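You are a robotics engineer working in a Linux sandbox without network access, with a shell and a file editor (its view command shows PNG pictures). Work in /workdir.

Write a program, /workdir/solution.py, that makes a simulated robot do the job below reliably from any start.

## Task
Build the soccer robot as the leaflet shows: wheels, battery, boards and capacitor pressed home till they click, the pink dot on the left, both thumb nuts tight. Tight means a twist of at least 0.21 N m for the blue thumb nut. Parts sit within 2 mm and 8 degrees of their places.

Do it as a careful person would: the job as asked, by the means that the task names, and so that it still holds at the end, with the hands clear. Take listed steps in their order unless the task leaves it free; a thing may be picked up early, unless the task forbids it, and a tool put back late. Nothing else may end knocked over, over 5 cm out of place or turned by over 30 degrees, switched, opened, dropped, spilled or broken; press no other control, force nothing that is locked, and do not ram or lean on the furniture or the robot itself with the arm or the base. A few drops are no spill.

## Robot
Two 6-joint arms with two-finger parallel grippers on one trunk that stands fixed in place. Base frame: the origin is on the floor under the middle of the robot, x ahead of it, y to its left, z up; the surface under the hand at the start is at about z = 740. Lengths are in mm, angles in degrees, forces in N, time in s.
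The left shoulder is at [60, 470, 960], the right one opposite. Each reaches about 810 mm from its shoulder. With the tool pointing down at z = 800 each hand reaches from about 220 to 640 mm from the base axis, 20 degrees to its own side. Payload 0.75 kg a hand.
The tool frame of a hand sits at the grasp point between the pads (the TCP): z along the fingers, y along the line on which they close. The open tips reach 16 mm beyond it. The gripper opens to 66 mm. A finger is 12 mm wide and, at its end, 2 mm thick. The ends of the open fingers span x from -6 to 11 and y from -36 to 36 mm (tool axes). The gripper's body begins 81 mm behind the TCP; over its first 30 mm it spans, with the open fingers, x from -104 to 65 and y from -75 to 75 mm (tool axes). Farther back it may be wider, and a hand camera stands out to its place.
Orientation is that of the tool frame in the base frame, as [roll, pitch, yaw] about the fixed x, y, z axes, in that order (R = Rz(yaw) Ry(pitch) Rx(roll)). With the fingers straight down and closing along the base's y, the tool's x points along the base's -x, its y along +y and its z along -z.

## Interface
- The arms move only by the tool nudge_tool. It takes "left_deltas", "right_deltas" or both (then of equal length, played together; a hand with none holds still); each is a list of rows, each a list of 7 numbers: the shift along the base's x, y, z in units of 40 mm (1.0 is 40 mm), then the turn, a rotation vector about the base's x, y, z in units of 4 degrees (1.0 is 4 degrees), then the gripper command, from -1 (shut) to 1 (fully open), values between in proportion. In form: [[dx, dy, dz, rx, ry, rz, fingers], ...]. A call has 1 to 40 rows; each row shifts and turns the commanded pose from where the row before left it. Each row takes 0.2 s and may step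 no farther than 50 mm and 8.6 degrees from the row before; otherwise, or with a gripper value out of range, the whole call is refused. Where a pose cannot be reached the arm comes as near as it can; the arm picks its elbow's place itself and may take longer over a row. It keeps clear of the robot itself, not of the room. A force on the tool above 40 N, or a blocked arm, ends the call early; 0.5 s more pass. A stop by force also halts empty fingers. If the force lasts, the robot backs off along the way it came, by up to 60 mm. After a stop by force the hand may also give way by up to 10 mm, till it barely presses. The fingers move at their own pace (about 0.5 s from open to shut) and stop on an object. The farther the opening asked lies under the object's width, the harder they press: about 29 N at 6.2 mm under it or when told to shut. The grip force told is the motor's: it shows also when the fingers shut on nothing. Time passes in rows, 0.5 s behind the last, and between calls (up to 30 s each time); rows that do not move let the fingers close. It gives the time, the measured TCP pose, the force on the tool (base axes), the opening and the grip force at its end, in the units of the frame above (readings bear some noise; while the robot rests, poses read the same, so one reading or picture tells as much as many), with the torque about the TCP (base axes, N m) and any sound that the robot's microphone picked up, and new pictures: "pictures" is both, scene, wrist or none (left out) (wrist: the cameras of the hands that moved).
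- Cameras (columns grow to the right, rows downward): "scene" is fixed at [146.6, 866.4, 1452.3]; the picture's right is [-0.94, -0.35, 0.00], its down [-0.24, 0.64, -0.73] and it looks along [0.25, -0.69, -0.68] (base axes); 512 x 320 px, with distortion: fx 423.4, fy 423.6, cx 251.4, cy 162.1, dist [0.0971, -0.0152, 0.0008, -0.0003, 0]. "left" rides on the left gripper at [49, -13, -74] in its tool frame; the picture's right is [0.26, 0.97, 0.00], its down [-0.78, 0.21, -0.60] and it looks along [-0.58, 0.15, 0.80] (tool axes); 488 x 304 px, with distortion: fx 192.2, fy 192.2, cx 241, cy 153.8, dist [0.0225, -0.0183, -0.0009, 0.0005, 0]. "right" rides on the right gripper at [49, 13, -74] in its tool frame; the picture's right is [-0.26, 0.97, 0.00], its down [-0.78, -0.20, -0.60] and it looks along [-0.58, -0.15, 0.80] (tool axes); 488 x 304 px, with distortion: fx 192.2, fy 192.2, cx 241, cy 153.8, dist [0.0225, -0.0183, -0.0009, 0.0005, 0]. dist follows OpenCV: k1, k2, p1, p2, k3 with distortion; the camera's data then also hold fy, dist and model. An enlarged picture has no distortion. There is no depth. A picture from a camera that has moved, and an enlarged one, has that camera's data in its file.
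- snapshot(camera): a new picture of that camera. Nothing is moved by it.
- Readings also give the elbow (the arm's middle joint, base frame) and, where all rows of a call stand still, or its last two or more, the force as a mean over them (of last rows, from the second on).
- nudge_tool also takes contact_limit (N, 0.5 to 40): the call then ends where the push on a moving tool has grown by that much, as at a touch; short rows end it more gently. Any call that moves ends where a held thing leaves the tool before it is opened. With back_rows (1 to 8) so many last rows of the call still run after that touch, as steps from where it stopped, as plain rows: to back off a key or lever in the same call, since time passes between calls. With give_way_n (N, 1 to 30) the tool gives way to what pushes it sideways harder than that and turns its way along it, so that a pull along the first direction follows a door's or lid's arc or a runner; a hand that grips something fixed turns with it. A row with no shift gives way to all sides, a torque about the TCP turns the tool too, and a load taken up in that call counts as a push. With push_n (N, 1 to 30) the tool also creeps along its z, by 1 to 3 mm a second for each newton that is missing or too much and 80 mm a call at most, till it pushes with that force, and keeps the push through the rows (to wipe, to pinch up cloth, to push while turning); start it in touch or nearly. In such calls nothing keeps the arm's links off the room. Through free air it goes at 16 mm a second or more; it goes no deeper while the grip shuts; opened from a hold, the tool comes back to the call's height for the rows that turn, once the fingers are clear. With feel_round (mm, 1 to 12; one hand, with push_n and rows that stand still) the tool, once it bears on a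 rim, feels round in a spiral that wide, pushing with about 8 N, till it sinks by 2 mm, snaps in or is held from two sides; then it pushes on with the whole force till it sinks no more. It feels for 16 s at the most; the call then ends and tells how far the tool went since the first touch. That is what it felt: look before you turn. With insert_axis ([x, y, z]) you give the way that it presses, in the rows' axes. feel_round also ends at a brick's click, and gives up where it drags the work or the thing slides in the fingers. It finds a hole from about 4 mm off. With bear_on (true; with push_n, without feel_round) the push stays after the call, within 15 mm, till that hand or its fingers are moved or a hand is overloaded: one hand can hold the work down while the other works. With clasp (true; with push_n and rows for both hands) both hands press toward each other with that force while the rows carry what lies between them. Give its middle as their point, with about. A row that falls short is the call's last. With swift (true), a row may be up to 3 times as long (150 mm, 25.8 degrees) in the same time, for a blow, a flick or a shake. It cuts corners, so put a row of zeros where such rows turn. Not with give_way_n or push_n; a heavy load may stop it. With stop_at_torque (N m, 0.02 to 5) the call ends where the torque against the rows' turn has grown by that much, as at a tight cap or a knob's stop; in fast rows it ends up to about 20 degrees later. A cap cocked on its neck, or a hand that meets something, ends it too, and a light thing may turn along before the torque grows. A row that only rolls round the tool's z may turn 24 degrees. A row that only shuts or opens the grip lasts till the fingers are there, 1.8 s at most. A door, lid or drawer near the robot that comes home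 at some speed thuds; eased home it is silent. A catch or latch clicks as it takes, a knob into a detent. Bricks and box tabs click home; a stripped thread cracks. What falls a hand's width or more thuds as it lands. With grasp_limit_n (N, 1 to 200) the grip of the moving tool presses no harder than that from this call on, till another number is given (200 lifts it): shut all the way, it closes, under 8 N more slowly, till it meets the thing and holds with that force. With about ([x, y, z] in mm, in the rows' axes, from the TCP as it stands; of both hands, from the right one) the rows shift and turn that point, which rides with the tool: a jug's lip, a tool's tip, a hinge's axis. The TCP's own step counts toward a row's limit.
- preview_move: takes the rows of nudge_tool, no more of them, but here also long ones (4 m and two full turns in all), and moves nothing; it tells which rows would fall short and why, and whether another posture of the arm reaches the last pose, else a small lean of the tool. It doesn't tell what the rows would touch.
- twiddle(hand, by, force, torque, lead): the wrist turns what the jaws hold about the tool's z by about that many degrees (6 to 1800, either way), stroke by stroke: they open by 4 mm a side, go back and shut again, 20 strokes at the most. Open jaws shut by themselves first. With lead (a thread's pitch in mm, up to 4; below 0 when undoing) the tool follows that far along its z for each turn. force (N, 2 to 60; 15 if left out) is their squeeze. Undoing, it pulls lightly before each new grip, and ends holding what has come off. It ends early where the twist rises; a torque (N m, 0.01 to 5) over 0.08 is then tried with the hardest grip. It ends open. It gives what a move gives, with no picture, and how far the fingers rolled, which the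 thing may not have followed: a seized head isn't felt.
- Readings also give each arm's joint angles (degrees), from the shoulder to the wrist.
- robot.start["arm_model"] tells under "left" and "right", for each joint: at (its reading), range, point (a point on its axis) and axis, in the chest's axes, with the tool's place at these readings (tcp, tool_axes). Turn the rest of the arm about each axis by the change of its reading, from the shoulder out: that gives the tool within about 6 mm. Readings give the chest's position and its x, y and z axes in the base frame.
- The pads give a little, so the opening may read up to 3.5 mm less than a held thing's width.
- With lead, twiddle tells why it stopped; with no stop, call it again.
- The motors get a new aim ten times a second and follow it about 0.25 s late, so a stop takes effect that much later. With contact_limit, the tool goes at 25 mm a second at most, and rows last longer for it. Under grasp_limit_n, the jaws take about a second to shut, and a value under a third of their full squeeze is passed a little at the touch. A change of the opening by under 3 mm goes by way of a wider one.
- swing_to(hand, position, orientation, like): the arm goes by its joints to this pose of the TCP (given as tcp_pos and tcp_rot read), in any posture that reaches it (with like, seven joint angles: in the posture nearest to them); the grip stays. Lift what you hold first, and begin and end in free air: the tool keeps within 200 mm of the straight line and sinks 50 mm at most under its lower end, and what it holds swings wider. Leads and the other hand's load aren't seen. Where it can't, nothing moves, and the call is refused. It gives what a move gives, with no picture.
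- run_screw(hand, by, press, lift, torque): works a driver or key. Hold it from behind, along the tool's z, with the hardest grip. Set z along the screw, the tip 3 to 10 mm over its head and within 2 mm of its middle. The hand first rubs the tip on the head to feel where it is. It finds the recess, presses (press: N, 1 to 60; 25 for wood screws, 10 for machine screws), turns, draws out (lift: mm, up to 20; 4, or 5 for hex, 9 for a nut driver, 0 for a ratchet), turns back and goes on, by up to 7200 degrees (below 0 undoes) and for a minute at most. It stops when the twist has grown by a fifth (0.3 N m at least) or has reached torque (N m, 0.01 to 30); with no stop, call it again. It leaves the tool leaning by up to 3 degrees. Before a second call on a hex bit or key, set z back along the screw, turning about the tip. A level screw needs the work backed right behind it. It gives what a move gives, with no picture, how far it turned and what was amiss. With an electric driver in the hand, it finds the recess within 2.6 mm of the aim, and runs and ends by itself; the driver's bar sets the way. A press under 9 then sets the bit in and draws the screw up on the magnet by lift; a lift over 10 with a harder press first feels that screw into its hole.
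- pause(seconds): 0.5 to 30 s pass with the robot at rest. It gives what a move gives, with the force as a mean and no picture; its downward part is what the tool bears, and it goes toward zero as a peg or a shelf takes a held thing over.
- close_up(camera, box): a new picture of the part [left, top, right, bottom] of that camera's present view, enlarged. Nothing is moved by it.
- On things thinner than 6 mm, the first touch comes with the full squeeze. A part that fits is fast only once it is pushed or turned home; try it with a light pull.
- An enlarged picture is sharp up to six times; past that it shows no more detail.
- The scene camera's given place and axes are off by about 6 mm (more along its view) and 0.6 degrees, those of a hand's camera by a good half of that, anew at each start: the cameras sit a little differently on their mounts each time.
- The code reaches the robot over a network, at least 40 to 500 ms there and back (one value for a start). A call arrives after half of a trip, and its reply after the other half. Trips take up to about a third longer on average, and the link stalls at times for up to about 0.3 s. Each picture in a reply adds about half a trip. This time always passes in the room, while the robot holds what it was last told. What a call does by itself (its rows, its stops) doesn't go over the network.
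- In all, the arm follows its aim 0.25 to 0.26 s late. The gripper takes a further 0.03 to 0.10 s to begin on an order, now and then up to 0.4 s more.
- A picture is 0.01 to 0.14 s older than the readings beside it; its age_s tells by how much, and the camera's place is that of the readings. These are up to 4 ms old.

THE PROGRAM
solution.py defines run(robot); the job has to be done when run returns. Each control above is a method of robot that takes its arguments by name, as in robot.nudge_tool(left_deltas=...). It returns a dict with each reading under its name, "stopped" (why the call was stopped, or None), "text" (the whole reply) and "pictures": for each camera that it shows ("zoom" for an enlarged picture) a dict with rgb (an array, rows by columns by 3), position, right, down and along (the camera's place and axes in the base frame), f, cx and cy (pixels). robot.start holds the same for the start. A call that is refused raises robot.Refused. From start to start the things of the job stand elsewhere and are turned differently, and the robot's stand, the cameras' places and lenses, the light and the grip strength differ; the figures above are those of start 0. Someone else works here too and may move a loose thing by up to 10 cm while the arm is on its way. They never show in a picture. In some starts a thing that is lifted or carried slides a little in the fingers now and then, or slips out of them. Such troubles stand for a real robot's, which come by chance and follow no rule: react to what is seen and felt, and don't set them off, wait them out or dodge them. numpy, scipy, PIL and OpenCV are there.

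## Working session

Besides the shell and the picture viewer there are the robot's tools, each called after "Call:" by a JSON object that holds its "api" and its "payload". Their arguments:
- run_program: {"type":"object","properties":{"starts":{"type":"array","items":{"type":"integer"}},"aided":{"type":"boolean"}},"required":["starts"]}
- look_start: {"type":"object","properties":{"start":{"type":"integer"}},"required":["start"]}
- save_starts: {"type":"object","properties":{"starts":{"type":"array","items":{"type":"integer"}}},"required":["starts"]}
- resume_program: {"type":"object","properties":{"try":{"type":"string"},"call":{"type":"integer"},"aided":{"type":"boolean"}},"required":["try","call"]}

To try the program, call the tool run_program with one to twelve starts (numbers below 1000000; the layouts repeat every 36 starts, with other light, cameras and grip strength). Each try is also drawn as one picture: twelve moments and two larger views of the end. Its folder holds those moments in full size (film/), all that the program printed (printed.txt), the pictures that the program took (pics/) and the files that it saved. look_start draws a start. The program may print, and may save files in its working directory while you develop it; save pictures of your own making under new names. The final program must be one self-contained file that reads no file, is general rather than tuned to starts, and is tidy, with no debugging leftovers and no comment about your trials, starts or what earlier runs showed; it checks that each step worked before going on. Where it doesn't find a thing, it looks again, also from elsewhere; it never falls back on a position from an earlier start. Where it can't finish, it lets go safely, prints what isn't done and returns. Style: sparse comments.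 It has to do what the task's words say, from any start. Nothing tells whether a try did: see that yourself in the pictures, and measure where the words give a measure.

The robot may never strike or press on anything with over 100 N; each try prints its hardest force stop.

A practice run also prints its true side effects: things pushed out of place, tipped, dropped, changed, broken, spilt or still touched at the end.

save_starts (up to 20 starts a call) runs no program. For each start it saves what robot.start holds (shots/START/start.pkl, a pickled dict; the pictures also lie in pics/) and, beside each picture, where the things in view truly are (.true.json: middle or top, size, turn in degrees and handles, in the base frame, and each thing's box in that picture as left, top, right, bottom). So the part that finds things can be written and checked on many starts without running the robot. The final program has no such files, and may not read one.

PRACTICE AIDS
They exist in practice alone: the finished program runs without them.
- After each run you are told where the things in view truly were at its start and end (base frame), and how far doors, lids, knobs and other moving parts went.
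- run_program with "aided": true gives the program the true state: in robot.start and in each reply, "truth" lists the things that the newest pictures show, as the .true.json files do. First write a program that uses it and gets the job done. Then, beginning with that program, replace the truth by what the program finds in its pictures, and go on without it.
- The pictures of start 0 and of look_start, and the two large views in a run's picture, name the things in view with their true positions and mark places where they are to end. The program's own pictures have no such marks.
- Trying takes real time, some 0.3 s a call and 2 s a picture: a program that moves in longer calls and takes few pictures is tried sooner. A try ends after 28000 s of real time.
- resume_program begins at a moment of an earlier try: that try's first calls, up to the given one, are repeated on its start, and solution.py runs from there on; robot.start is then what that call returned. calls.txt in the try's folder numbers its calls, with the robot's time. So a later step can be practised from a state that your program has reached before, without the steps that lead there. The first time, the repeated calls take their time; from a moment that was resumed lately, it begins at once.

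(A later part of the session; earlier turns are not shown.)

```bash
cd /workdir && sed -n 361,700p dev/job.py
```

```text
    def slide(self, arm, G, lead, aside, goal, until):
        """Lead the part toward its seat till it meets resistance. Gives the way that is left."""
        way, calm, stalls = goal.way, arm.force @ goal.way, 0
        left = -arm.miss(G, lead)[:3] @ way
        while left > until and stalls < 2:
            step = 3.5 if left > goal.stroke - 7 or left < 10 or stalls else min(9, left - 6)
            arm.creep(pose(way * max(left - step, until - 1.5) + aside) @ G, lead, way, free=False)
            was, left = left, -arm.miss(G, lead)[:3] @ way
            trace('note', 'down', left, arm.miss(pose(way * left) @ G, lead), arm.force, arm.heard)
            self.check(arm)
            pressed = way[2] > 0.9 and arm.force @ way > max(calm, 2) + 2.5
            stalls = stalls + 1 + pressed if was - left < min(0.3 * step, 0.5 * (was - until)) or pressed else 0
        return left

    def release(self, arm):
        arm.relax()
        arm.fingers(opened(arm.hold.width, 5))
        arm.held = self.world.carried = None
        arm.line(back(arm.T, 30), pace=8, free=False)
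        arm.grip = 1.
        arm.line(pose(Z * 15) @ back(arm.T, 20))

    def insert(self, arm, seat, goal, watcher):
        """Try to bring the held part home. Tells whether it is far enough in to be let go."""
        name, way, fix = arm.held.kind.name, goal.way, EYE
        inside = goal.stroke - {'motor': 2, 'solenoid': 2, 'deck': 14, 'spacer': 14, 'bar': 12}.get(name, 4)
        arm.heard = ''
        G, lead, aside, fix = self.approach(arm, seat, goal, fix, watcher)
        for attempt in range(3):
            left = self.slide(arm, G, lead, aside, goal, -2 if name in CRADLED else 0 if name in CLICKS else 1)
            if 'snap' in arm.heard:
                return True
            if left < goal.stroke - 12 or name in CRADLED:
                return left < inside
            for sought in range(2):
                G, lead, fix = self.aim_at(arm, seat, way, fix, watcher)
                left = -arm.miss(G, lead)[:3] @ way
                trace('note', 'left', left, arm.miss(pose(way * left) @ G, lead), arm.force, arm.heard)
                if left < inside or sought:
                    break
                arm.seek(-way, 4)
                self.check(arm)
            if 'snap' in arm.heard or left < inside or left > goal.stroke - 3:
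                break
        if name not in CLICKS or left >= inside:
            return left < inside or 'snap' in arm.heard
        for force in (6, 9, 12, 15, 18, 21, 24):
            if 'snap' in arm.heard:
                return True
            arm.push(G, -way * force, lead)
            trace('note', 'push', force, arm.miss(G, lead), arm.force, arm.heard, arm.reply['stopped'])
            self.check(arm)
        arm.relax()
        return 'snap' in arm.heard or -arm.miss(self.aim_at(arm, seat, way, fix, watcher)[0], lead)[:3] @ way < 0.7

    def put(self, arm, goal):
        thing, way = arm.held, goal.way
        name = thing.kind.name
        place = min((Station(self.world, arm.side, thing, goal, arm.hold, askew).best(0) for askew in (False, True)), key=lambda h: h.cost)
        thing.failed.append(arm.hold)
        if not np.isfinite(place.cost):
            raise Trouble('the %s cannot be put on its place with this grip' % name)
        self.rest(self.arms[OTHER[arm.side]])
        self.travel(arm, pose(way * (goal.stroke + 32)) @ place.part @ arm.hold.grip)
        if not goal.final:
            self.feel(arm, arm.look(box_round(thing, arm.T @ inv(arm.hold.grip), 8)))
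            G = place.part @ arm.hold.grip
            arm.line(pose(way * goal.stroke) @ G, pace=8)
            self.slide(arm, G, np.zeros(3), np.zeros(3), goal, -3)
            thing.T, thing.slack, thing.failed = place.part, (4, 4, 1.5, .5, .5, 5), []
            return self.release(arm)
        above = pose(way * (goal.stroke + 20)) @ place.part
        arm.line(above @ arm.hold.grip, pace=8)
        watcher = self.arms[OTHER[arm.side]] if name == 'deck' else arm
        if watcher is not arm:
            self.watch(watcher, self.world.chassis.centre + 10 * Z)
        arm.way_out = way, apply(above, thing.kind.shape.mid)
        for twist in (0, 4, -4, 8, -8) if name == 'capacitor' else (0, 0, 0):
            if self.insert(arm, place.part @ spin(Z, twist), goal, watcher):
                break
            self.withdraw(arm)
        else:
            raise Trouble('the %s does not go in' % name)
        snapped, arm.way_out = 'snap' in arm.heard, None
        thing.T, thing.fitted = goal.T, True
        self.release(arm)
        self.verify(thing, goal, watcher, snapped)

    def withdraw(self, arm):
        """Draw the held part straight back out of its seat."""
        way, clear = arm.way_out
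        if arm.adrift:
            arm.relax()
        gap = (clear - apply(arm.T @ inv(arm.hold.grip), arm.held.kind.shape.mid)) @ way
        arm.line(pose(way * max(gap, 2)) @ arm.T, pace=6, free=False)
        self.check(arm)
        if arm.adrift:
            arm.anchor()

    def measure(self, thing, first, within):
        """Where a fitted part truly is, from as many sides as it takes to know it that well; None if it is not seen."""
        T, cov, seen = thing.T, spread((2, 2, 3, 3, 3, 3)), False
        for view in itertools.chain(first, self.glances(thing.centre, thing.kind.shape.radius + 45, (45, 60), 230, 3)):
            fix = self.sight(view, EYE, thing)
            if fix is not None:
                found, share, tight = self.find(view, thing, cov, 10, fix @ T, fix)
                if share > 0.5:
                    T, cov, seen = inv(fix) @ found, tight + spread([0.25] * 6), True
                    trace('note', 'after', misfit(thing.kind, thing.T, T), np.sqrt(np.diag(cov)))
                    if cov[2, 2] < within ** 2 and in_place(thing, T, within):
                        break
        return T if seen else None

    def verify(self, thing, goal, watcher, snapped):
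        """Make sure that the part has stayed in its place; if not, count it as loose again."""
        name, within = thing.kind.name, 2 if snapped or thing.kind.name == 'nut' else 0.7
        T = self.measure(thing, [watcher.look(box_round(thing, margin=35))], within)
        if snapped if T is None else in_place(thing, T, within):
            return
        thing.fitted = False
        if T is None:
            self.world.lose(thing, thing.centre)
            raise Lost('the %s is not in its place' % name)
        thing.T, thing.slack, thing.exit = T, (2, 2, 2, 2, 2, 2), (goal.way, goal.stroke + 12)
        raise Trouble('the %s does not sit in its place' % name)

    # ---- getting on

    def recover(self, trouble):
        """Bring the hands back into free air after a step has failed."""
        trace('note', 'TROUBLE', trouble)
        for arm in sorted(self.arms.values(), key=lambda a: a.held is not None):
            try:
                if arm.held and arm.way_out:
                    self.withdraw(arm)
                elif not arm.held and (arm.grip < 1 or arm.reply['stopped']):
                    arm.relax()
                    arm.fingers(opened(max(arm.width, 33 * arm.grip + 25), 8), grasp_limit_n=200)
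                    arm.line(back(arm.T, 35), pace=8, free=False)
                    arm.grip = 1.
                    arm.line(pose(Z * 20) @ back(arm.T, 10), free=False)
            except Trouble:
                arm.anchor()
            arm.way_out = None
        if isinstance(trouble, Shifted):
            self.relocate()

    def next_way(self, name):
        world = self.world
        arm = next((a for a in self.arms.values() if a.held), None)
        if arm:
            way = choose(world, [arm.held], world.goals(arm.held.kind.name), arm.hold)
            return way if way.thing else set_down(world, arm.held, arm.hold)
        if not world.loose(name):
            self.search(name)
        if not world.loose(name):
            raise Missing('the %s is nowhere to be seen' % name)
        for thing in world.loose(name):
            if not thing.studied and (name in SOCKETS or thing.surety < 0.62):
                self.study(thing)
        way = choose(world, world.loose(name), world.goals(name))
        if way.thing:
            return way
        wanted = np.array([t.centre for t in world.loose(name)] + [g.T[:3, 3] for g in world.goals(name)])
        for thing in sorted((t for t in world.things if not t.fitted), key=lambda t: np.linalg.norm(wanted - t.centre, axis=1).min())[:4]:
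            way = aside(world, thing)
            if way.thing:
                return way
        raise Missing('there is no way to fit the %s' % name)

    def carry_out(self, way):
        trace('note', 'WAY', way.thing.kind.name, way.hold.side, way.cost, way.goal and way.goal.final, way.taker and way.taker.side, way.hold.grip[:3, 2:].T.ravel())
        arm = self.arms[way.hold.side]
        if not arm.held:
            self.take(way.thing, way.hold)
            if way.goal and not way.goal.final:
                self.put(arm, way.goal)
        elif way.taker:
            self.hand_over(arm, way.taker)
        else:
            self.put(arm, way.goal)

    def persist(self, step, done, tries):
        """Repeat a step, recovering from what goes wrong in it, till it is done."""
        trouble = Trouble('it takes too many tries')
        for _ in range(tries):
            try:
                if done():
                    return
                step()
            except Missing:
                raise
            except (Trouble, self.robot.Refused) as error:
                trouble = error
                try:
                    self.recover(error)
                except (Trouble, self.robot.Refused):
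                    continue
        if not done():
            raise trouble

    def fit_one(self, name):
        wanted = len(self.world.goals(name)) - 1
        before = [t for t in self.world.things if t.fitted]
        self.persist(lambda: self.carry_out(self.next_way(name)), lambda: len(self.world.goals(name)) <= wanted, 20)
        return next(t for t in self.world.things if t.fitted and t not in before)

    def make_room(self):
        """Set aside the parts that the growing robot would run into or hem in."""
        world, todo = self.world, hemmed_in(self.world)
        trace('note', 'HEMMED', *[(t.kind.name, t.centre) for t in todo])

        def step():
            arm = next((a for a in self.arms.values() if a.held), None)
            way = set_down(world, arm.held, arm.hold) if arm else aside(world, todo.pop())
            if way.thing:
                self.carry_out(way)
        self.persist(step, lambda: not todo and not world.carried, 4 + len(todo))

    # ---- tightening

    def tighten(self, nut):
        """Run the nut down its rod, stroke by stroke, till it resists."""
        side, poses = turning_stroke(self.world, nut)
        arm, fix = self.arms[side], EYE
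        rod = min((self.world.chassis.T @ pose((x, y, NUT_SEAT)) for x, y in RODS), key=lambda T: np.linalg.norm(T[:3, 3] - nut.centre))
        trace('note', 'stroke', side, len(poses), poses[0][:3, 2])
        self.rest(self.arms[OTHER[side]])
        arm.grip = opened(28, 10) / 33 - 1
        height = (nut.T[:3, 3] - rod[:3, 3]) @ Z
        self.travel(arm, pose(Z * 25) @ rod @ pose(Z * height) @ poses[0])
        arm.line(rod @ pose(Z * height) @ poses[0], pace=6)
        for stroke in range(45):
            view = arm.look(box_round(nut, margin=40))
            fix = next(f for f in (self.sight(view, fix, nut), fix) if f is not None)
            T, share, _ = self.find(view, nut, (1, 1, 2, .3, .3, .1), 4, fix @ rod @ pose(Z * height), fix)
            seen = apply(inv(fix @ rod), T[:3, 3])
            height = seen[2]
            base = pose(T[:3, 3], rod[:3, :3])
            arm.settle(base @ poses[0], 1.5, tries=1)
            before = arm.miss(base @ poses[0])
            arm.fingers(0, grasp_limit_n=18)
            path = [arm.aim(base @ pose(-Z * 0.03 * k) @ G) for k, G in enumerate(poses)][1:]
            reply = arm.follow(path, free=False, stop_at_torque=0.3)
            trace('note', 'turned', seen, before, arm.miss(base @ poses[-1]), arm.force, reply[side + '_ft_torque'], arm.width, nut_truth(self))
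            if reply['stopped']:
                break
            arm.fingers(opened(28, 10))
            arm.follow([arm.aim(base @ pose(-Z * 0.6) @ G) for G in poses[-2::-1]])
        arm.fingers(opened(28, 10), grasp_limit_n=200)
        arm.line(pose(Z * 40) @ arm.T)
        view = arm.look(box_round(nut, margin=40))
        trace('note', 'end', nut_truth(self))

    # ---- getting to know the arms

    def view_pose(self, arm, point, yaw, tilt, roll, distance):
        """A tool pose that shows the point in the part of the picture that the fingers leave free."""
        out = point - SHOULDER[arm.side]
        R = turn(Z * (np.degrees(np.arctan2(out[1], out[0])) + yaw)) @ turn(-Y * tilt) @ DOWN @ turn(Z * roll)
        return pose(point - R @ apply(arm.camera, unit((0, -0.5, 1)) * distance), R)

    def overview(self, side, spot):
        arm = self.arms[side]
        self.rest(self.arms[OTHER[side]])
        arm.grip = 1.
        self.travel(arm, overview_pose(side, spot))
        arm.send([arm.cmd])
        if arm.mount is arm.nominal:
            view = View(self.robot.close_up(camera=side, box=[120, 60, 360, 210])['pictures']['zoom'], arm.nominal)
            view.on_table = False
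            T, share, cov = fit([view], fingers_shape(arm.width), EYE, slack=(5, 5, 5, .35, .35, .35), reach=8)
            trace('mount', view, [(fingers_shape(arm.width), T)], [], share, T, EYE, cov)
            if share > 0.6:
                arm.mount = inv(T) @ arm.nominal
        return arm.panorama()

    def gauge(self, view, sights, guess, rough):
        """Add this sight of the chassis to those by which the arms' errors are known."""
        chassis, arm = self.world.chassis, view.arm
        others = [(fingers_shape(round(view.width, 1)), arm.place(view).tool)]
        T, share, cov = chassis.T, 0, None
        for a in (0, 6, -6, 12, -12) if rough else (0,):
            start = nudged(chassis.T, np.r_[0, 0, 0, 0, 0, a], chassis.centre)
            T, share, cov = max((T, share, cov), fit([view], chassis.kind.shape, start, others, (20, 20, 20, 4, 4, 4), 8, 45), key=lambda f: f[1])
            if share > 0.7:
                break
        trace('calib', view, [(chassis.kind.shape, T)], others, share, T, chassis.T, spread((9,) * 6) if cov is None else cov)
        if share > 0.55:
            sights.append((arm, view.q, inv(view.T) @ T, cov))
            chassis.T = calibrate(list(self.arms.values()), sights, chassis.T, guess)

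    def calibrate(self, views, first):
        chassis, sights = self.world.chassis, []
        guess = chassis.T = pose((*chassis.T[:2, 3], TABLE + PLATE), turn(Z * rotvec(chassis.T)[2]))
        self.gauge(first, sights, guess, True)
        for arm in sorted(self.arms.values(), key=lambda a: a is not first.arm):
            self.rest(self.arms[OTHER[arm.side]])
            for wish in ((0, 20, 0), (30, 40, 0), (0, 55, 30), (-30, 40, 0), (0, 25, -100), (0, 30, 140)):
                poses = (self.view_pose(arm, chassis.centre, wish[0] * f, wish[1] + more, wish[2], 270) for more in (0, 10, 20, 30) for f in (1, 0.6))
                G = next((G for G in poses if strain(ik(arm.side, G)) < 6), None)
                if G is not None:
                    self.travel(arm, G)
                    arm.send([arm.cmd])
                    rough = sum(s[0] is arm for s in sights) < 2
                    self.gauge(arm.look(box_round(chassis, margin=25 if rough else 0)), sights, guess, rough)
            if sum(s[0] is arm for s in sights) < 2:
                raise Trouble('the %s camera does not make out the chassis' % arm.side)
        for view in views:
            if view is not first and tinted(view.arm.place(view), box_round(chassis), 'finger').sum() < 3:
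                self.gauge(view, sights, guess, False)
        for view in views:
            view.arm.place(view)

    def survey(self):
        """Look the table over, learn the arms' errors from the chassis and find the parts."""
        world, views = self.world, []
        for spots in (OVERVIEWS[:7], OVERVIEWS[7:]):
            views += [self.overview(side, spot) for side in SIDES for spot in spots]
            if world.chassis is None:
                first, T = spot_chassis(views)
                if first is None:
                    continue
                world.chassis = Thing(KINDS['chassis'], T)
                world.things, world.chassis.fitted = [world.chassis], True
                self.calibrate(views, first)
                world.meeting_point = np.array([50 + 0.6 * world.chassis.T[0, 3], 0, 950.])
            world.things = [world.chassis]
            for name, (count, *_) in MARKS.items():
                world.things += detect(views, world.things, name, count)
            world.clutter, world.bare = carve(views, world.things)
            if not any(world.missing(name) for name in MARKS):
                break
        if world.chassis is None:
            raise Trouble('the chassis is nowhere to be seen')
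        return views
```

```bash
cd /workdir && cat dev/plan.py
```

```text
# ---------------------------------------------------------------- choosing grips, handovers and ways

SIDES = ('left', 'right')
OTHER = {'left': 'right', 'right': 'left'}
STANDOFF = 50.
BODY = np.array([(x, y, z) for x, z in ((168, 770), (168, 795), (168, 820), (160, 840), (140, 848), (115, 848)) for y in range(-400, 401, 16)] +
                [(*p, z) for s in SIDES for p in polygon(100, 24) + SHOULDER[s][:2] for z in range(740, 900, 30)])
Hold = namedtuple('Hold', 'cost side grip width part')
Goal = namedtuple('Goal', 'T way stroke final', defaults=[True])
Way = namedtuple('Way', 'cost thing hold goal taker')
NO_HOLD, NO_WAY = Hold(np.inf, *[None] * 4), Way(np.inf, *[None] * 4)
# At the edge of reach a part may be taken askew, or left a little off its seat and pressed home afterwards.
OFF_PICK = [((0, 0, 0, 0, 0, a), 3 + abs(a) / 5) for a in (12, -12, 24, -24)] + [
    ((0, 0, abs(a) / 4, x * a, y * a, 0), 4 + abs(a) / 4) for a in (10, -10, 18, -18) for x, y in polygon(1, 8)[:4]]
OFF_GOAL = {'motor': [((0, 0, up, 0, 0, 0), 1 + up / 2) for up in (3, 6, 9, 12)],
            **{name: [((0, 0, 0, 0, 0, a), 3 + abs(a)) for a in (2, -2, 4, -4, 6, -6)] for name in ('red', 'blue')}}


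@lru_cache(None)
def gripper(side, width):
    """The room that a hand takes, a little enlarged behind the fingers."""
    s = Shape()
    for k in (1, -1):
        s.hull(finger_points(width, k), 'finger')
        s.box(-29, 34, k * (width / 2 + 3), k * (width / 2 + 30.5), -86, -41, 'finger')
    eye = -13 if side == 'left' else 13
    for box in ((-25, 25, -78, 78, -101, -67), (17, 68, eye - 14, eye + 14, -95, -64), (-113, -17, -27, 27, -139, -89),
                (-39, 43, -39, 39, -240, -98)):
        s.box(*box, 'finger')
    s.done()
    points = s.outline(s.mid, 3.)[0]
    s.points = np.vstack([s.tips, points[points[:, 2] > -15], thin(points, 14)])
    return s


def opened(width, extra=14):
    return int(min(66, width + extra))


def clearance(shape, T, points):
    p = T[:3, :3].T @ points.T - (T[:3, 3] @ T[:3, :3] + shape.mid)[:, None]
    p = p[:, (np.abs(p) < (shape.hi - shape.mid + 12)[:, None]).all(0)]
    return min(12., shape.gaps(p.T + shape.mid).min()) if p.size else 12.


def limb_gap(side, q, points):
    """Distance of the points from the forearm and the upper arm."""
    joints, gap = chain(side, q)[0], np.inf
    for a, b in ((joints[1], joints[2]), (joints[2], joints[4])):
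        s = np.clip((points - a) @ (b - a) / ((b - a) @ (b - a)), 0, 1)
        gap = min(gap, np.linalg.norm(points - a - s[:, None] * (b - a), axis=1).min(initial=np.inf) - 45)
    return gap


def arms_gap(a, qa, b, qb, hands=True):
    gap = np.inf
    for (s, q), (t, r) in (((a, qa), (b, qb)), ((b, qb), (a, qa))):
        hand = apply(fk(s, q), gripper(s, 66).points)
        joints = chain(s, q)[0]
        gap = min(gap, limb_gap(t, r, hand), limb_gap(t, r, np.linspace(joints[2], joints[4], 8)) - 45)
        if hands:
            gap = min(gap, 3 * clearance(gripper(t, 66), fk(t, r), hand) - 6)
    return gap


def strain(q):
    """How awkward each posture is; infinite near the end of a joint's travel or a singular wrist."""
    head, lift, elbow, roll, pitch, spin_ = np.moveaxis(q, -1, 0)
    ok = (elbow > 21) & (elbow < 150) & (lift < 68.6) & (lift > -45) & (np.abs(head) < 110) & (np.abs(roll) < 155)
    ok &= (pitch > 8) & (pitch < 118) & (np.abs(spin_) < 165)
    over = np.maximum([44 - elbow, 34 - pitch, np.abs(roll) - 90, np.abs(spin_) - 135, elbow - 125, lift - 60], 0)
    return np.where(ok, np.tensordot(1 / np.square([13., 14, 60, 30, 15, 6]), over ** 2, 1), np.inf)


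def raised(side, q, lift, draw):
    """The first three joint angles with the wrist lifted and drawn toward the shoulder."""
    wrist = chain(side, q)[0][4] - SHOULDER[side]
    wrist += Z * lift - unit(wrist * (1, 1, 0)) * min(draw, np.hypot(*wrist[:2]) - 220)
    wrist[:2] *= min(1, np.sqrt(595 ** 2 - wrist[2] ** 2) / np.hypot(*wrist[:2]))
    return ik(side, pose(SHOULDER[side] + wrist + HAND * Z))[:3]


def back(G, distance):
    return G @ pose((0, 0, -distance))


class Station:
    """The ways in which one hand can take a part where it lies, or put it on its goal."""

    def __init__(self, world, side, thing, goal=None, hold=None, askew=False, stride=1, away=None):
        kind = thing.kind
        self.side, self.goal, self.cache, self.least = side, goal, {}, 1.2 if hold is None else -0.5
        self.grips, self.widths, costs = (kind.grips, kind.widths, kind.costs) if hold is None else (
            hold.grip[None], [hold.width], np.zeros(1))
        T = thing.T if goal is None else goal.T
        changes = [((0,) * 6, 0), *((OFF_GOAL.get(kind.name, ()) if goal else () if kind.round else OFF_PICK) if askew else ())]
        self.parts = np.vstack([nudged(T, np.array(c, float), apply(T, kind.shape.mid)) @ kind.same[::stride] for c, _ in changes])
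        self.G = G = self.parts @ self.grips[:, None]
        costs = costs[:, None] + np.repeat([extra for _, extra in changes], len(kind.same[::stride]))
        for failed in (h.grip for h in thing.failed if h.side == side):
            costs[(np.abs(self.grips - failed)[:, :3] / (9, .4, .3, 12)).max((1, 2)) < 1] += 5
        way, stroke = thing.exit if goal is None else goal[1:3]
        self.path = [G, back(G, 20), back(G, STANDOFF if goal is None else 30), pose(way * stroke / 2) @ G, pose(way * (stroke + 8)) @ G]
        postures = [ik(side, self.path[k]) for k in (0, 2, 4)]
        cost = np.max([strain(q) for q in postures], 0) + costs
        cost[np.ptp(postures, axis=0).max(-1) > 70] = np.inf
        along = np.degrees(np.arccos(np.clip(-G[..., :3, 2] @ way, -1, 1)))
        sight = np.degrees(np.arccos(np.clip(G[..., 2, :3] @ (0.55, 0, -0.83), -1, 1)))
        cost += (along / 45) ** 2 * (1 if goal else 0.5) + (np.maximum(sight - 45, 0) / 30) ** 2
        for width in set(self.widths):
            k = np.equal(self.widths, width)
            low = (G[k][..., 2, :3] @ gripper(side, opened(width)).tips.T).min(-1) + G[k][..., 2, 3] - TABLE
            cost[k] += np.where(low < self.least, np.inf, np.maximum(3 - low, 0) / 2)
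        self.rough = cost
        self.bound = cost.min(1)
        self.room = lambda: world.near(away or thing, T, goal is None)

    def crowding(self, g, s):
        hand = gripper(self.side, opened(self.widths[g], 14 if self.goal is None else 5))
        if callable(self.room):
            self.room = self.room()
        solid, vague, tall = self.room
        gap, doubt = 12., 12.
        for k, poses in enumerate(self.path[:3] if self.goal is None else self.path):
            gap = min(gap, clearance(hand, poses[g, s], solid))
            if gap < self.least:
                return np.inf
            doubt = min(doubt, clearance(hand, poses[g, s], vague))
        doubt = min(doubt, limb_gap(self.side, ik(self.side, self.G[g, s]), tall))
        return max(4.5 - gap, 0) * 0.7 + max(4 - doubt, 0) * 0.8

    def best(self, g):
        if g not in self.cache:
            cost, which = np.inf, 0
            for s in np.argsort(self.rough[g])[:24]:
                if self.rough[g, s] >= cost:
                    break
                cost, which = min((cost, which), (self.rough[g, s] + self.crowding(g, s), s))
            self.cache[g] = Hold(cost, self.side, self.grips[g], self.widths[g], self.parts[which])
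        return self.cache[g]

    def holds(self, most=120):
        found = []
        for g in np.argsort(self.bound):
            if len(found) >= most or not np.isfinite(self.bound[g]):
                break
            if np.isfinite(self.best(g).cost):
                found.append(self.best(g))
        return sorted(found, key=lambda h: h.cost)


def direct(pick, place, limit=np.inf):
    """The best grip that serves both stations, with the cost of both."""
    found = NO_HOLD
    bound = pick.bound + place.bound
    for g in np.argsort(bound):
        if bound[g] >= min(found.cost, limit):
            break
        if np.isfinite(place.best(g).cost) and pick.best(g).cost + place.best(g).cost < found.cost:
            found = pick.best(g)._replace(cost=pick.best(g).cost + place.best(g).cost)
    return found


def hands_gap(giver, taker):
    """Room between two hands on one part, also while the one comes and the other goes."""
    a, b = gripper(giver.side, opened(giver.width, 9)), gripper(taker.side, opened(taker.width))
    gap = 12.
    for out, in_ in ((0, 0), (0, 12), (12, 0), (0, 30), (30, 0)):
        T = inv(back(giver.grip, out)) @ back(taker.grip, in_)
        gap = min(gap, clearance(b, T, a.points))
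        if gap < 2.5:
            break
        gap = min(gap, clearance(a, inv(T), b.points))
    return gap


TURNS = np.array([pose(R=R) for R in Rot.random(2500, random_state=1).as_matrix()])


def meeting(world, kind, giver, taker, check=False):
    """Cost and pose of the part at which both hands reach it best."""
    T = np.vstack([pose(world.meeting_point + (dx, 0, 0)) @ TURNS @ pose(-kind.shape.mid) for dx in (0, 50)])
    cost = np.repeat([0, 0.5], len(TURNS))
    for h in (giver, taker):
        G = T @ h.grip
        q, far = ik(h.side, G), ik(h.side, back(G, STANDOFF))
        cost = cost + np.maximum(strain(q), strain(far)) + (1 + G[:, 2, 2]) ** 2 + np.where(np.abs(q - far).max(1) > 50, np.inf, 0)
    solid = thin(np.vstack(world.around(world.meeting_point, 400, world.carried)), 8) if check else None
    for k in np.argsort(cost)[:25]:
        if not np.isfinite(cost[k]):
            break
        G = [T[k] @ h.grip for h in (giver, taker)]
        if arms_gap(giver.side, ik(giver.side, G[0]), taker.side, ik(taker.side, G[1]), False) > 15 and (not check or all(
                clearance(gripper(h.side, 66), back(g, d), solid) > 10 for h, g in zip((giver, taker), G) for d in (0, STANDOFF))):
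            return cost[k], T[k]
    return np.inf, None


def handover(world, kind, givers, takers, limit=np.inf, enough=6):
    """The cheapest pair of holds between which the part can change hands: cost, giver, taker."""
    found, tried = (np.inf, None, None), 0
    turns = kind.same[::max(1, len(kind.same) // 20)]
    for cost, a, b in sorted(((a.cost + b.cost, a, b) for a in givers for b in takers if a.side != b.side), key=lambda c: c[0]):
        if cost + 5 >= min(found[0], limit) or tried >= enough:
            break
        grips = [g for g in turns @ b.grip if g[:3, 2] @ a.grip[:3, 2] < 0.75]
        gaps = [hands_gap(a, b._replace(grip=g)) for g in grips]
        for k in np.argsort(gaps)[::-1][:3]:
            if gaps[k] >= 2.5:
                taker = b._replace(grip=grips[k])
                total = cost + 5 + max(8 - gaps[k], 0) * 0.6 + meeting(world, kind, a, taker)[0] / 2
                tried += np.isfinite(total)
                if total < found[0]:
                    found = total, a, taker
    return found


@lru_cache(None)
def free_holds(kind, side):
    """A spread of holds that a hand can take on the part in mid-air."""
    order = np.lexsort((np.random.default_rng(0).random(len(kind.costs)), kind.costs // 1.5))
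    return [Hold(kind.costs[g], side, kind.grips[g], kind.widths[g], None) for g in order
            if clearance(gripper(side, opened(kind.widths[g])), kind.grips[g], kind.points) > 2.5]


def two_handovers(world, kind, starts, ends):
    found = np.inf, None, None
    for side in SIDES:
        first, last = ([h for h in holds if h.side != side][:25] for holds in (starts, ends))
        wins = 0
        for between in free_holds(kind, side)[:400] if first and last else ():
            onward = handover(world, kind, [between._replace(cost=0)], last, enough=1)[0]
            if np.isfinite(onward):
                way = handover(world, kind, first, [between._replace(cost=between.cost + onward + 2)], enough=1)
                found = min(found, way, key=lambda w: w[0])
                wins += np.isfinite(way[0])
            if wins >= 5:
                break
    return found


def goals_of(name):
    """Where parts of a kind go in the chassis's frame, the way they come from and how far they slide."""
    def down(x, y, z, stroke):
        return Goal(pose((x, y, z)), Z, stroke)
    if name in ('motor', 'wheel'):
        u = 30 if name == 'motor' else 84.5
        frames = [spin(Z, a) @ spin(Y, 90, (u, 0, 13)) for a in CRADLES]
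        return [Goal(T, Z, 18) if name == 'motor' else Goal(T, T[:3, 2], 10) for T in frames]
    if name in SOCKETS:
        return [down(*SOCKETS[name][:2], DECK_TOP, 9)]
    if name == 'spacer':
        return [down(x, y, DECK_TOP, ROD_TOP - DECK_TOP) for x, y in RODS]
    if name == 'nut':
        return [down(x, y, ROD_TOP - 10, 10) for x, y in RODS]
    return [{'solenoid': down(-48, 0, 0, 9), 'deck': down(0, 0, DECK_TOP, ROD_TOP - DECK_TOP + 4), 'battery': down(5, 0, DECK_TOP, 11),
             'bar': down(5, 0, DECK_TOP + 40, ROD_TOP - DECK_TOP - 40)}[name]]


STEPS = ('solenoid', 'motor', 'wheel', 'deck', 'battery', 'capacitor', 'blue', 'red', 'spacer', 'bar', 'nut')


def misfit(kind, T, goal):
    """Shift of the part's middle and its turn from T to the goal, leaving out turns that change nothing."""
    shift = apply(goal, kind.shape.mid) - apply(T, kind.shape.mid)
    if kind.round:
        a, b = T[:3, 2], goal[:3, 2] * (np.sign(T[:3, 2] @ goal[:3, 2]) if kind.name == 'spacer' else 1)
        return np.r_[shift, unit(np.cross(a, b)) * np.degrees(np.arccos(np.clip(a @ b, -1, 1)))]
    return np.r_[shift, rotvec(goal[:3, :3] @ T[:3, :3].T)]


class Thing:
    def __init__(self, kind, T, slack=(4, 4, 1.5, .5, .5, 5), surety=1.):
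        self.kind, self.T, self.slack, self.surety = kind, T, slack, surety
        self.fitted, self.studied, self.failed, self.exit = False, False, [], (Z, 37)

    @property
    def centre(self):
        return apply(self.T, self.kind.shape.mid)


class World:
    """What is known of the table: the parts, and points on whatever else stands there."""

    def __init__(self):
        self.things, self.chassis, self.carried = [], None, None
        self.clutter, self.bare = np.zeros((0, 3)), np.zeros((0, 2))
        self.meeting_point, self.last_seen = None, {}

    def around(self, p, radius, without=None):
        solid = [apply(t.T, t.kind.points) for t in self.things if t is not without and np.linalg.norm(t.centre - p) < radius + 60]
        solid = np.vstack(solid + [BODY])
        return [P[np.linalg.norm(P - p, axis=1) < radius] for P in (solid, self.clutter)]

    def near(self, thing, T, counted):
        """Points on the parts round a part at T (with its own, if counted), on clutter, and on all that is tall."""
        p, size = apply(T, thing.kind.shape.mid), thing.kind.shape.radius
        solid, vague = self.around(p, 260 + size, thing)
        close = np.linalg.norm(solid - p, axis=1) < size + 22
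        solid = np.vstack([solid[close], thin(solid[~close], 6), *[apply(T, thing.kind.points)] * counted])
        tall = np.vstack(self.around(p, 500, thing))
        return solid, vague, thin(tall[tall[:, 2] > TABLE + 50], 15)

    def goals(self, name):
        C = self.chassis.T
        taken = [t.centre for t in self.things if t.fitted and t.kind.name == name]
        goals = [Goal(C @ T, C[:3, :3] @ way, stroke) for T, way, stroke, _ in goals_of(name)]
        return [g for g in goals if all(np.linalg.norm(apply(g.T, KINDS[name].shape.mid) - c) > 25 for c in taken)]

    def free_spots(self, thing, sides):
        """Up to two places on the table with room for the part, within easy reach of these arms."""
        points = thin(np.vstack(self.around(self.chassis.centre, 900, thing)), 6)
        room = cKDTree(points[:, :2]).query(self.bare)[0] - thing.kind.shape.radius
        far = np.max([np.linalg.norm(self.bare - SHOULDER[s][:2], axis=1) for s in sides], 0)
        cost = np.maximum(50 - room, 0) * 2.5 + np.maximum(np.abs(far - 400), 50) + np.where((room < 12) | (far > 660), np.inf, 0)
        spots = []
        while len(spots) < 2 and np.isfinite(cost.min()):
            spots.append(np.r_[self.bare[cost.argmin()], TABLE])
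            cost[np.linalg.norm(self.bare - spots[-1][:2], axis=1) < 70] = np.inf
        return spots

    def lose(self, thing, p):
        self.things.remove(thing)
        self.last_seen[thing.kind.name], self.carried = p, None

    def missing(self, name):
        return len(goals_of(name)) - sum(t.kind.name == name for t in self.things)

    def loose(self, name):
        return [t for t in self.things if t.kind.name == name and not t.fitted]


def by_cost(stations):
    return sorted((h for s in stations for h in s.holds()), key=lambda h: h.cost)


class InHand:
    """Stands in for a station where the part is held already."""

    def __init__(self, hold):
        self.hold, self.side, self.bound = hold._replace(cost=0.), hold.side, np.zeros(1)

    def best(self, g):
        return self.hold

    def holds(self):
        return [self.hold]


def by_table(world, thing, source, places, hold, limit):
    """The best way that sets the part down and takes it up anew."""
    best, kind = NO_WAY, thing.kind
    stride = 1 + len(kind.same) // 25
    for side in SIDES:
        ends = [p for p in places if p.side == side and p.holds(1)]
        floor = source.bound.min() + min([p.holds(1)[0].cost for p in ends], default=np.inf)
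        for spot in world.free_spots(thing, {side, source.side}) if floor + 4 < limit else ():
            for rest, extra in kind.parkings:
                for yaw in range(0, 1 if kind.round and rest[2, 2] > 0.9 else 360, 20):
                    if floor + extra >= min(limit, best.cost):
                        break
                    parked = Thing(kind, spin(Z, yaw, spot) @ rest)
                    goal = Goal(parked.T, Z, 10, False)
                    again = Station(world, side, parked, stride=stride, away=thing)
                    onward = min((direct(again, p, min(limit, best.cost) - extra) for p in ends), key=lambda h: h.cost).cost + extra
                    if np.isfinite(onward):
                        first = direct(source, Station(world, source.side, thing, goal, hold, stride=stride), min(limit, best.cost) - onward)
                        if first.cost + onward < best.cost:
                            best = Way(first.cost + onward, thing, first, goal, None)
    return best


def choose(world, things, goals, hold=None, parking=True):
    """The best next move for one of these parts, or for the one in the hand."""
    best, kind = NO_WAY, things[0].kind
    for askew in (False, True):
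        sources = {t: [InHand(hold)] if hold else [Station(world, s, t, askew=askew) for s in SIDES] for t in things}
        places = [Station(world, s, things[0], goal, None, askew) for goal in goals for s in SIDES]
        for t in things:
            for source in sources[t]:
                for place in [Station(world, hold.side, t, goal, hold, askew) for goal in goals] if hold else places:
                    first = direct(source, place, best.cost) if place.side == source.side else NO_HOLD
                    if first.cost < best.cost:
                        best = Way(first.cost, t, first, place.goal, None)
        for t in sorted(things, key=lambda t: min(s.bound.min() for s in sources[t])):
            for source in sources[t] if parking and best.cost > 8 else ():
                best = min(best, by_table(world, t, source, places, hold, best.cost), key=lambda w: w.cost)
            if best.cost > 8:
                starts, ends = by_cost(sources[t]), by_cost(places)
                cost, giver, taker = handover(world, kind, starts, ends, best.cost)
                if askew and min(cost, best.cost) > 25:
                    cost, giver, taker = min((cost, giver, taker), two_handovers(world, kind, starts, ends), key=lambda w: w[0])
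                if cost < best.cost:
                    best = Way(cost, t, giver, None, taker)
            if np.isfinite(best.cost):
                break
        if best.cost < 15:
            break
    return best


def finished(world, *names):
    """The world as it will be with the parts of these kinds in their places."""
    future = copy(world)
    future.things = world.things + [Thing(KINDS[name], goal.T) for name in names for goal in world.goals(name)]
    return future


def aside(world, thing):
    """The best way to set a part down where it is clear of the growing robot."""
    future = finished(world, 'motor', 'wheel', 'deck')
    places = [Station(world, s, thing, goal) for goal in world.goals(thing.kind.name) for s in SIDES]
    ways = (by_table(future, thing, Station(world, s, thing, askew=True), places, None, np.inf) for s in SIDES)
    return min(ways, key=lambda w: w.cost)


def set_down(world, thing, hold):
    """The easiest way to put the held part on the table, however it then lies."""
    ways = [NO_WAY]
    for spot in finished(world, 'motor', 'wheel').free_spots(thing, [hold.side]):
        for rest, yaw in itertools.product(thing.kind.rests, range(0, 360, 30)):
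            goal = Goal(spin(Z, yaw, spot) @ rest, Z, 10, False)
            cost = Station(world, hold.side, thing, goal, hold, stride=1 + len(thing.kind.same) // 25).best(0).cost
            ways.append(Way(cost + 3 * (rest[2, 2] < 0.9), thing, hold, goal, None))
    best = min(ways, key=lambda w: w.cost)
    if best.thing is None:
        raise Trouble('there is no place to put the %s down' % thing.kind.name)
    return best


def hemmed_in(world):
    """The parts that the growing robot would run into or put out of reach."""
    future = finished(world, 'motor', 'wheel', 'deck')
    future.things = [t for t in future.things if t.fitted or t not in world.things or t.kind.name not in STEPS[:4]]
    lanes = cKDTree(np.vstack([apply(pose(g.way * d) @ g.T, KINDS['wheel'].points) for g in world.goals('wheel') for d in (0, 15, 30, 45)]))
    near = [t for name in ('battery', 'capacitor', 'spacer', 'nut') for t in world.loose(name) if np.linalg.norm(t.centre - world.chassis.centre) < 230]
    return [t for t in near if lanes.query(apply(t.T, t.kind.points))[0].min() < 5 or choose(future, [t], world.goals(t.kind.name)).cost > 20]


def turning_stroke(world, nut, step=7.5):
    """The hand, and its poses in the nut's level frame, for the longest easy clockwise stroke about the nut."""
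    centre, best = pose(nut.T[:3, 3] * (1, 1, 0) + Z * (world.chassis.T[2, 3] + NUT_SEAT + 1), world.chassis.T[:3, :3]), (np.inf,)
    solid, vague, _ = world.near(nut, centre, False)
    solid = np.vstack([solid[np.linalg.norm(solid - centre[:3, 3], axis=1) > 6], vague])
    spins = np.array([spin(Z, -a) for a in np.arange(0, 720, step)])
    for side in SIDES:
        for grip in nut.kind.grips[nut.kind.grips[:, 2, 2] < -0.55]:
            G = centre @ spins @ grip
            q = ik(side, G)
            cost = np.maximum(strain(q), strain(ik(side, pose(Z * 30) @ G)))
            for k in np.flatnonzero(np.isfinite(cost[:48])):
                if clearance(gripper(side, 38), G[k], solid) < 1.5:
                    cost[k::48] = np.inf
            jump = np.abs(np.diff(q, axis=0)).max(1) > 25
            for n in (4, 6, 8, 10, 12, 16, 20, 24):
                for k in range(48):
                    total = cost[k:k + n + 1].max() + 60 / n + 4 * (1 + grip[2, 2]) + (np.inf if jump[k:k + n].any() else 0)
                    best = min(best, (total, side, spins[k:k + n + 1] @ grip), key=lambda b: b[0])
    if not np.isfinite(best[0]):
        raise Trouble('no hand can turn the nut')
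    return best[1:]
```

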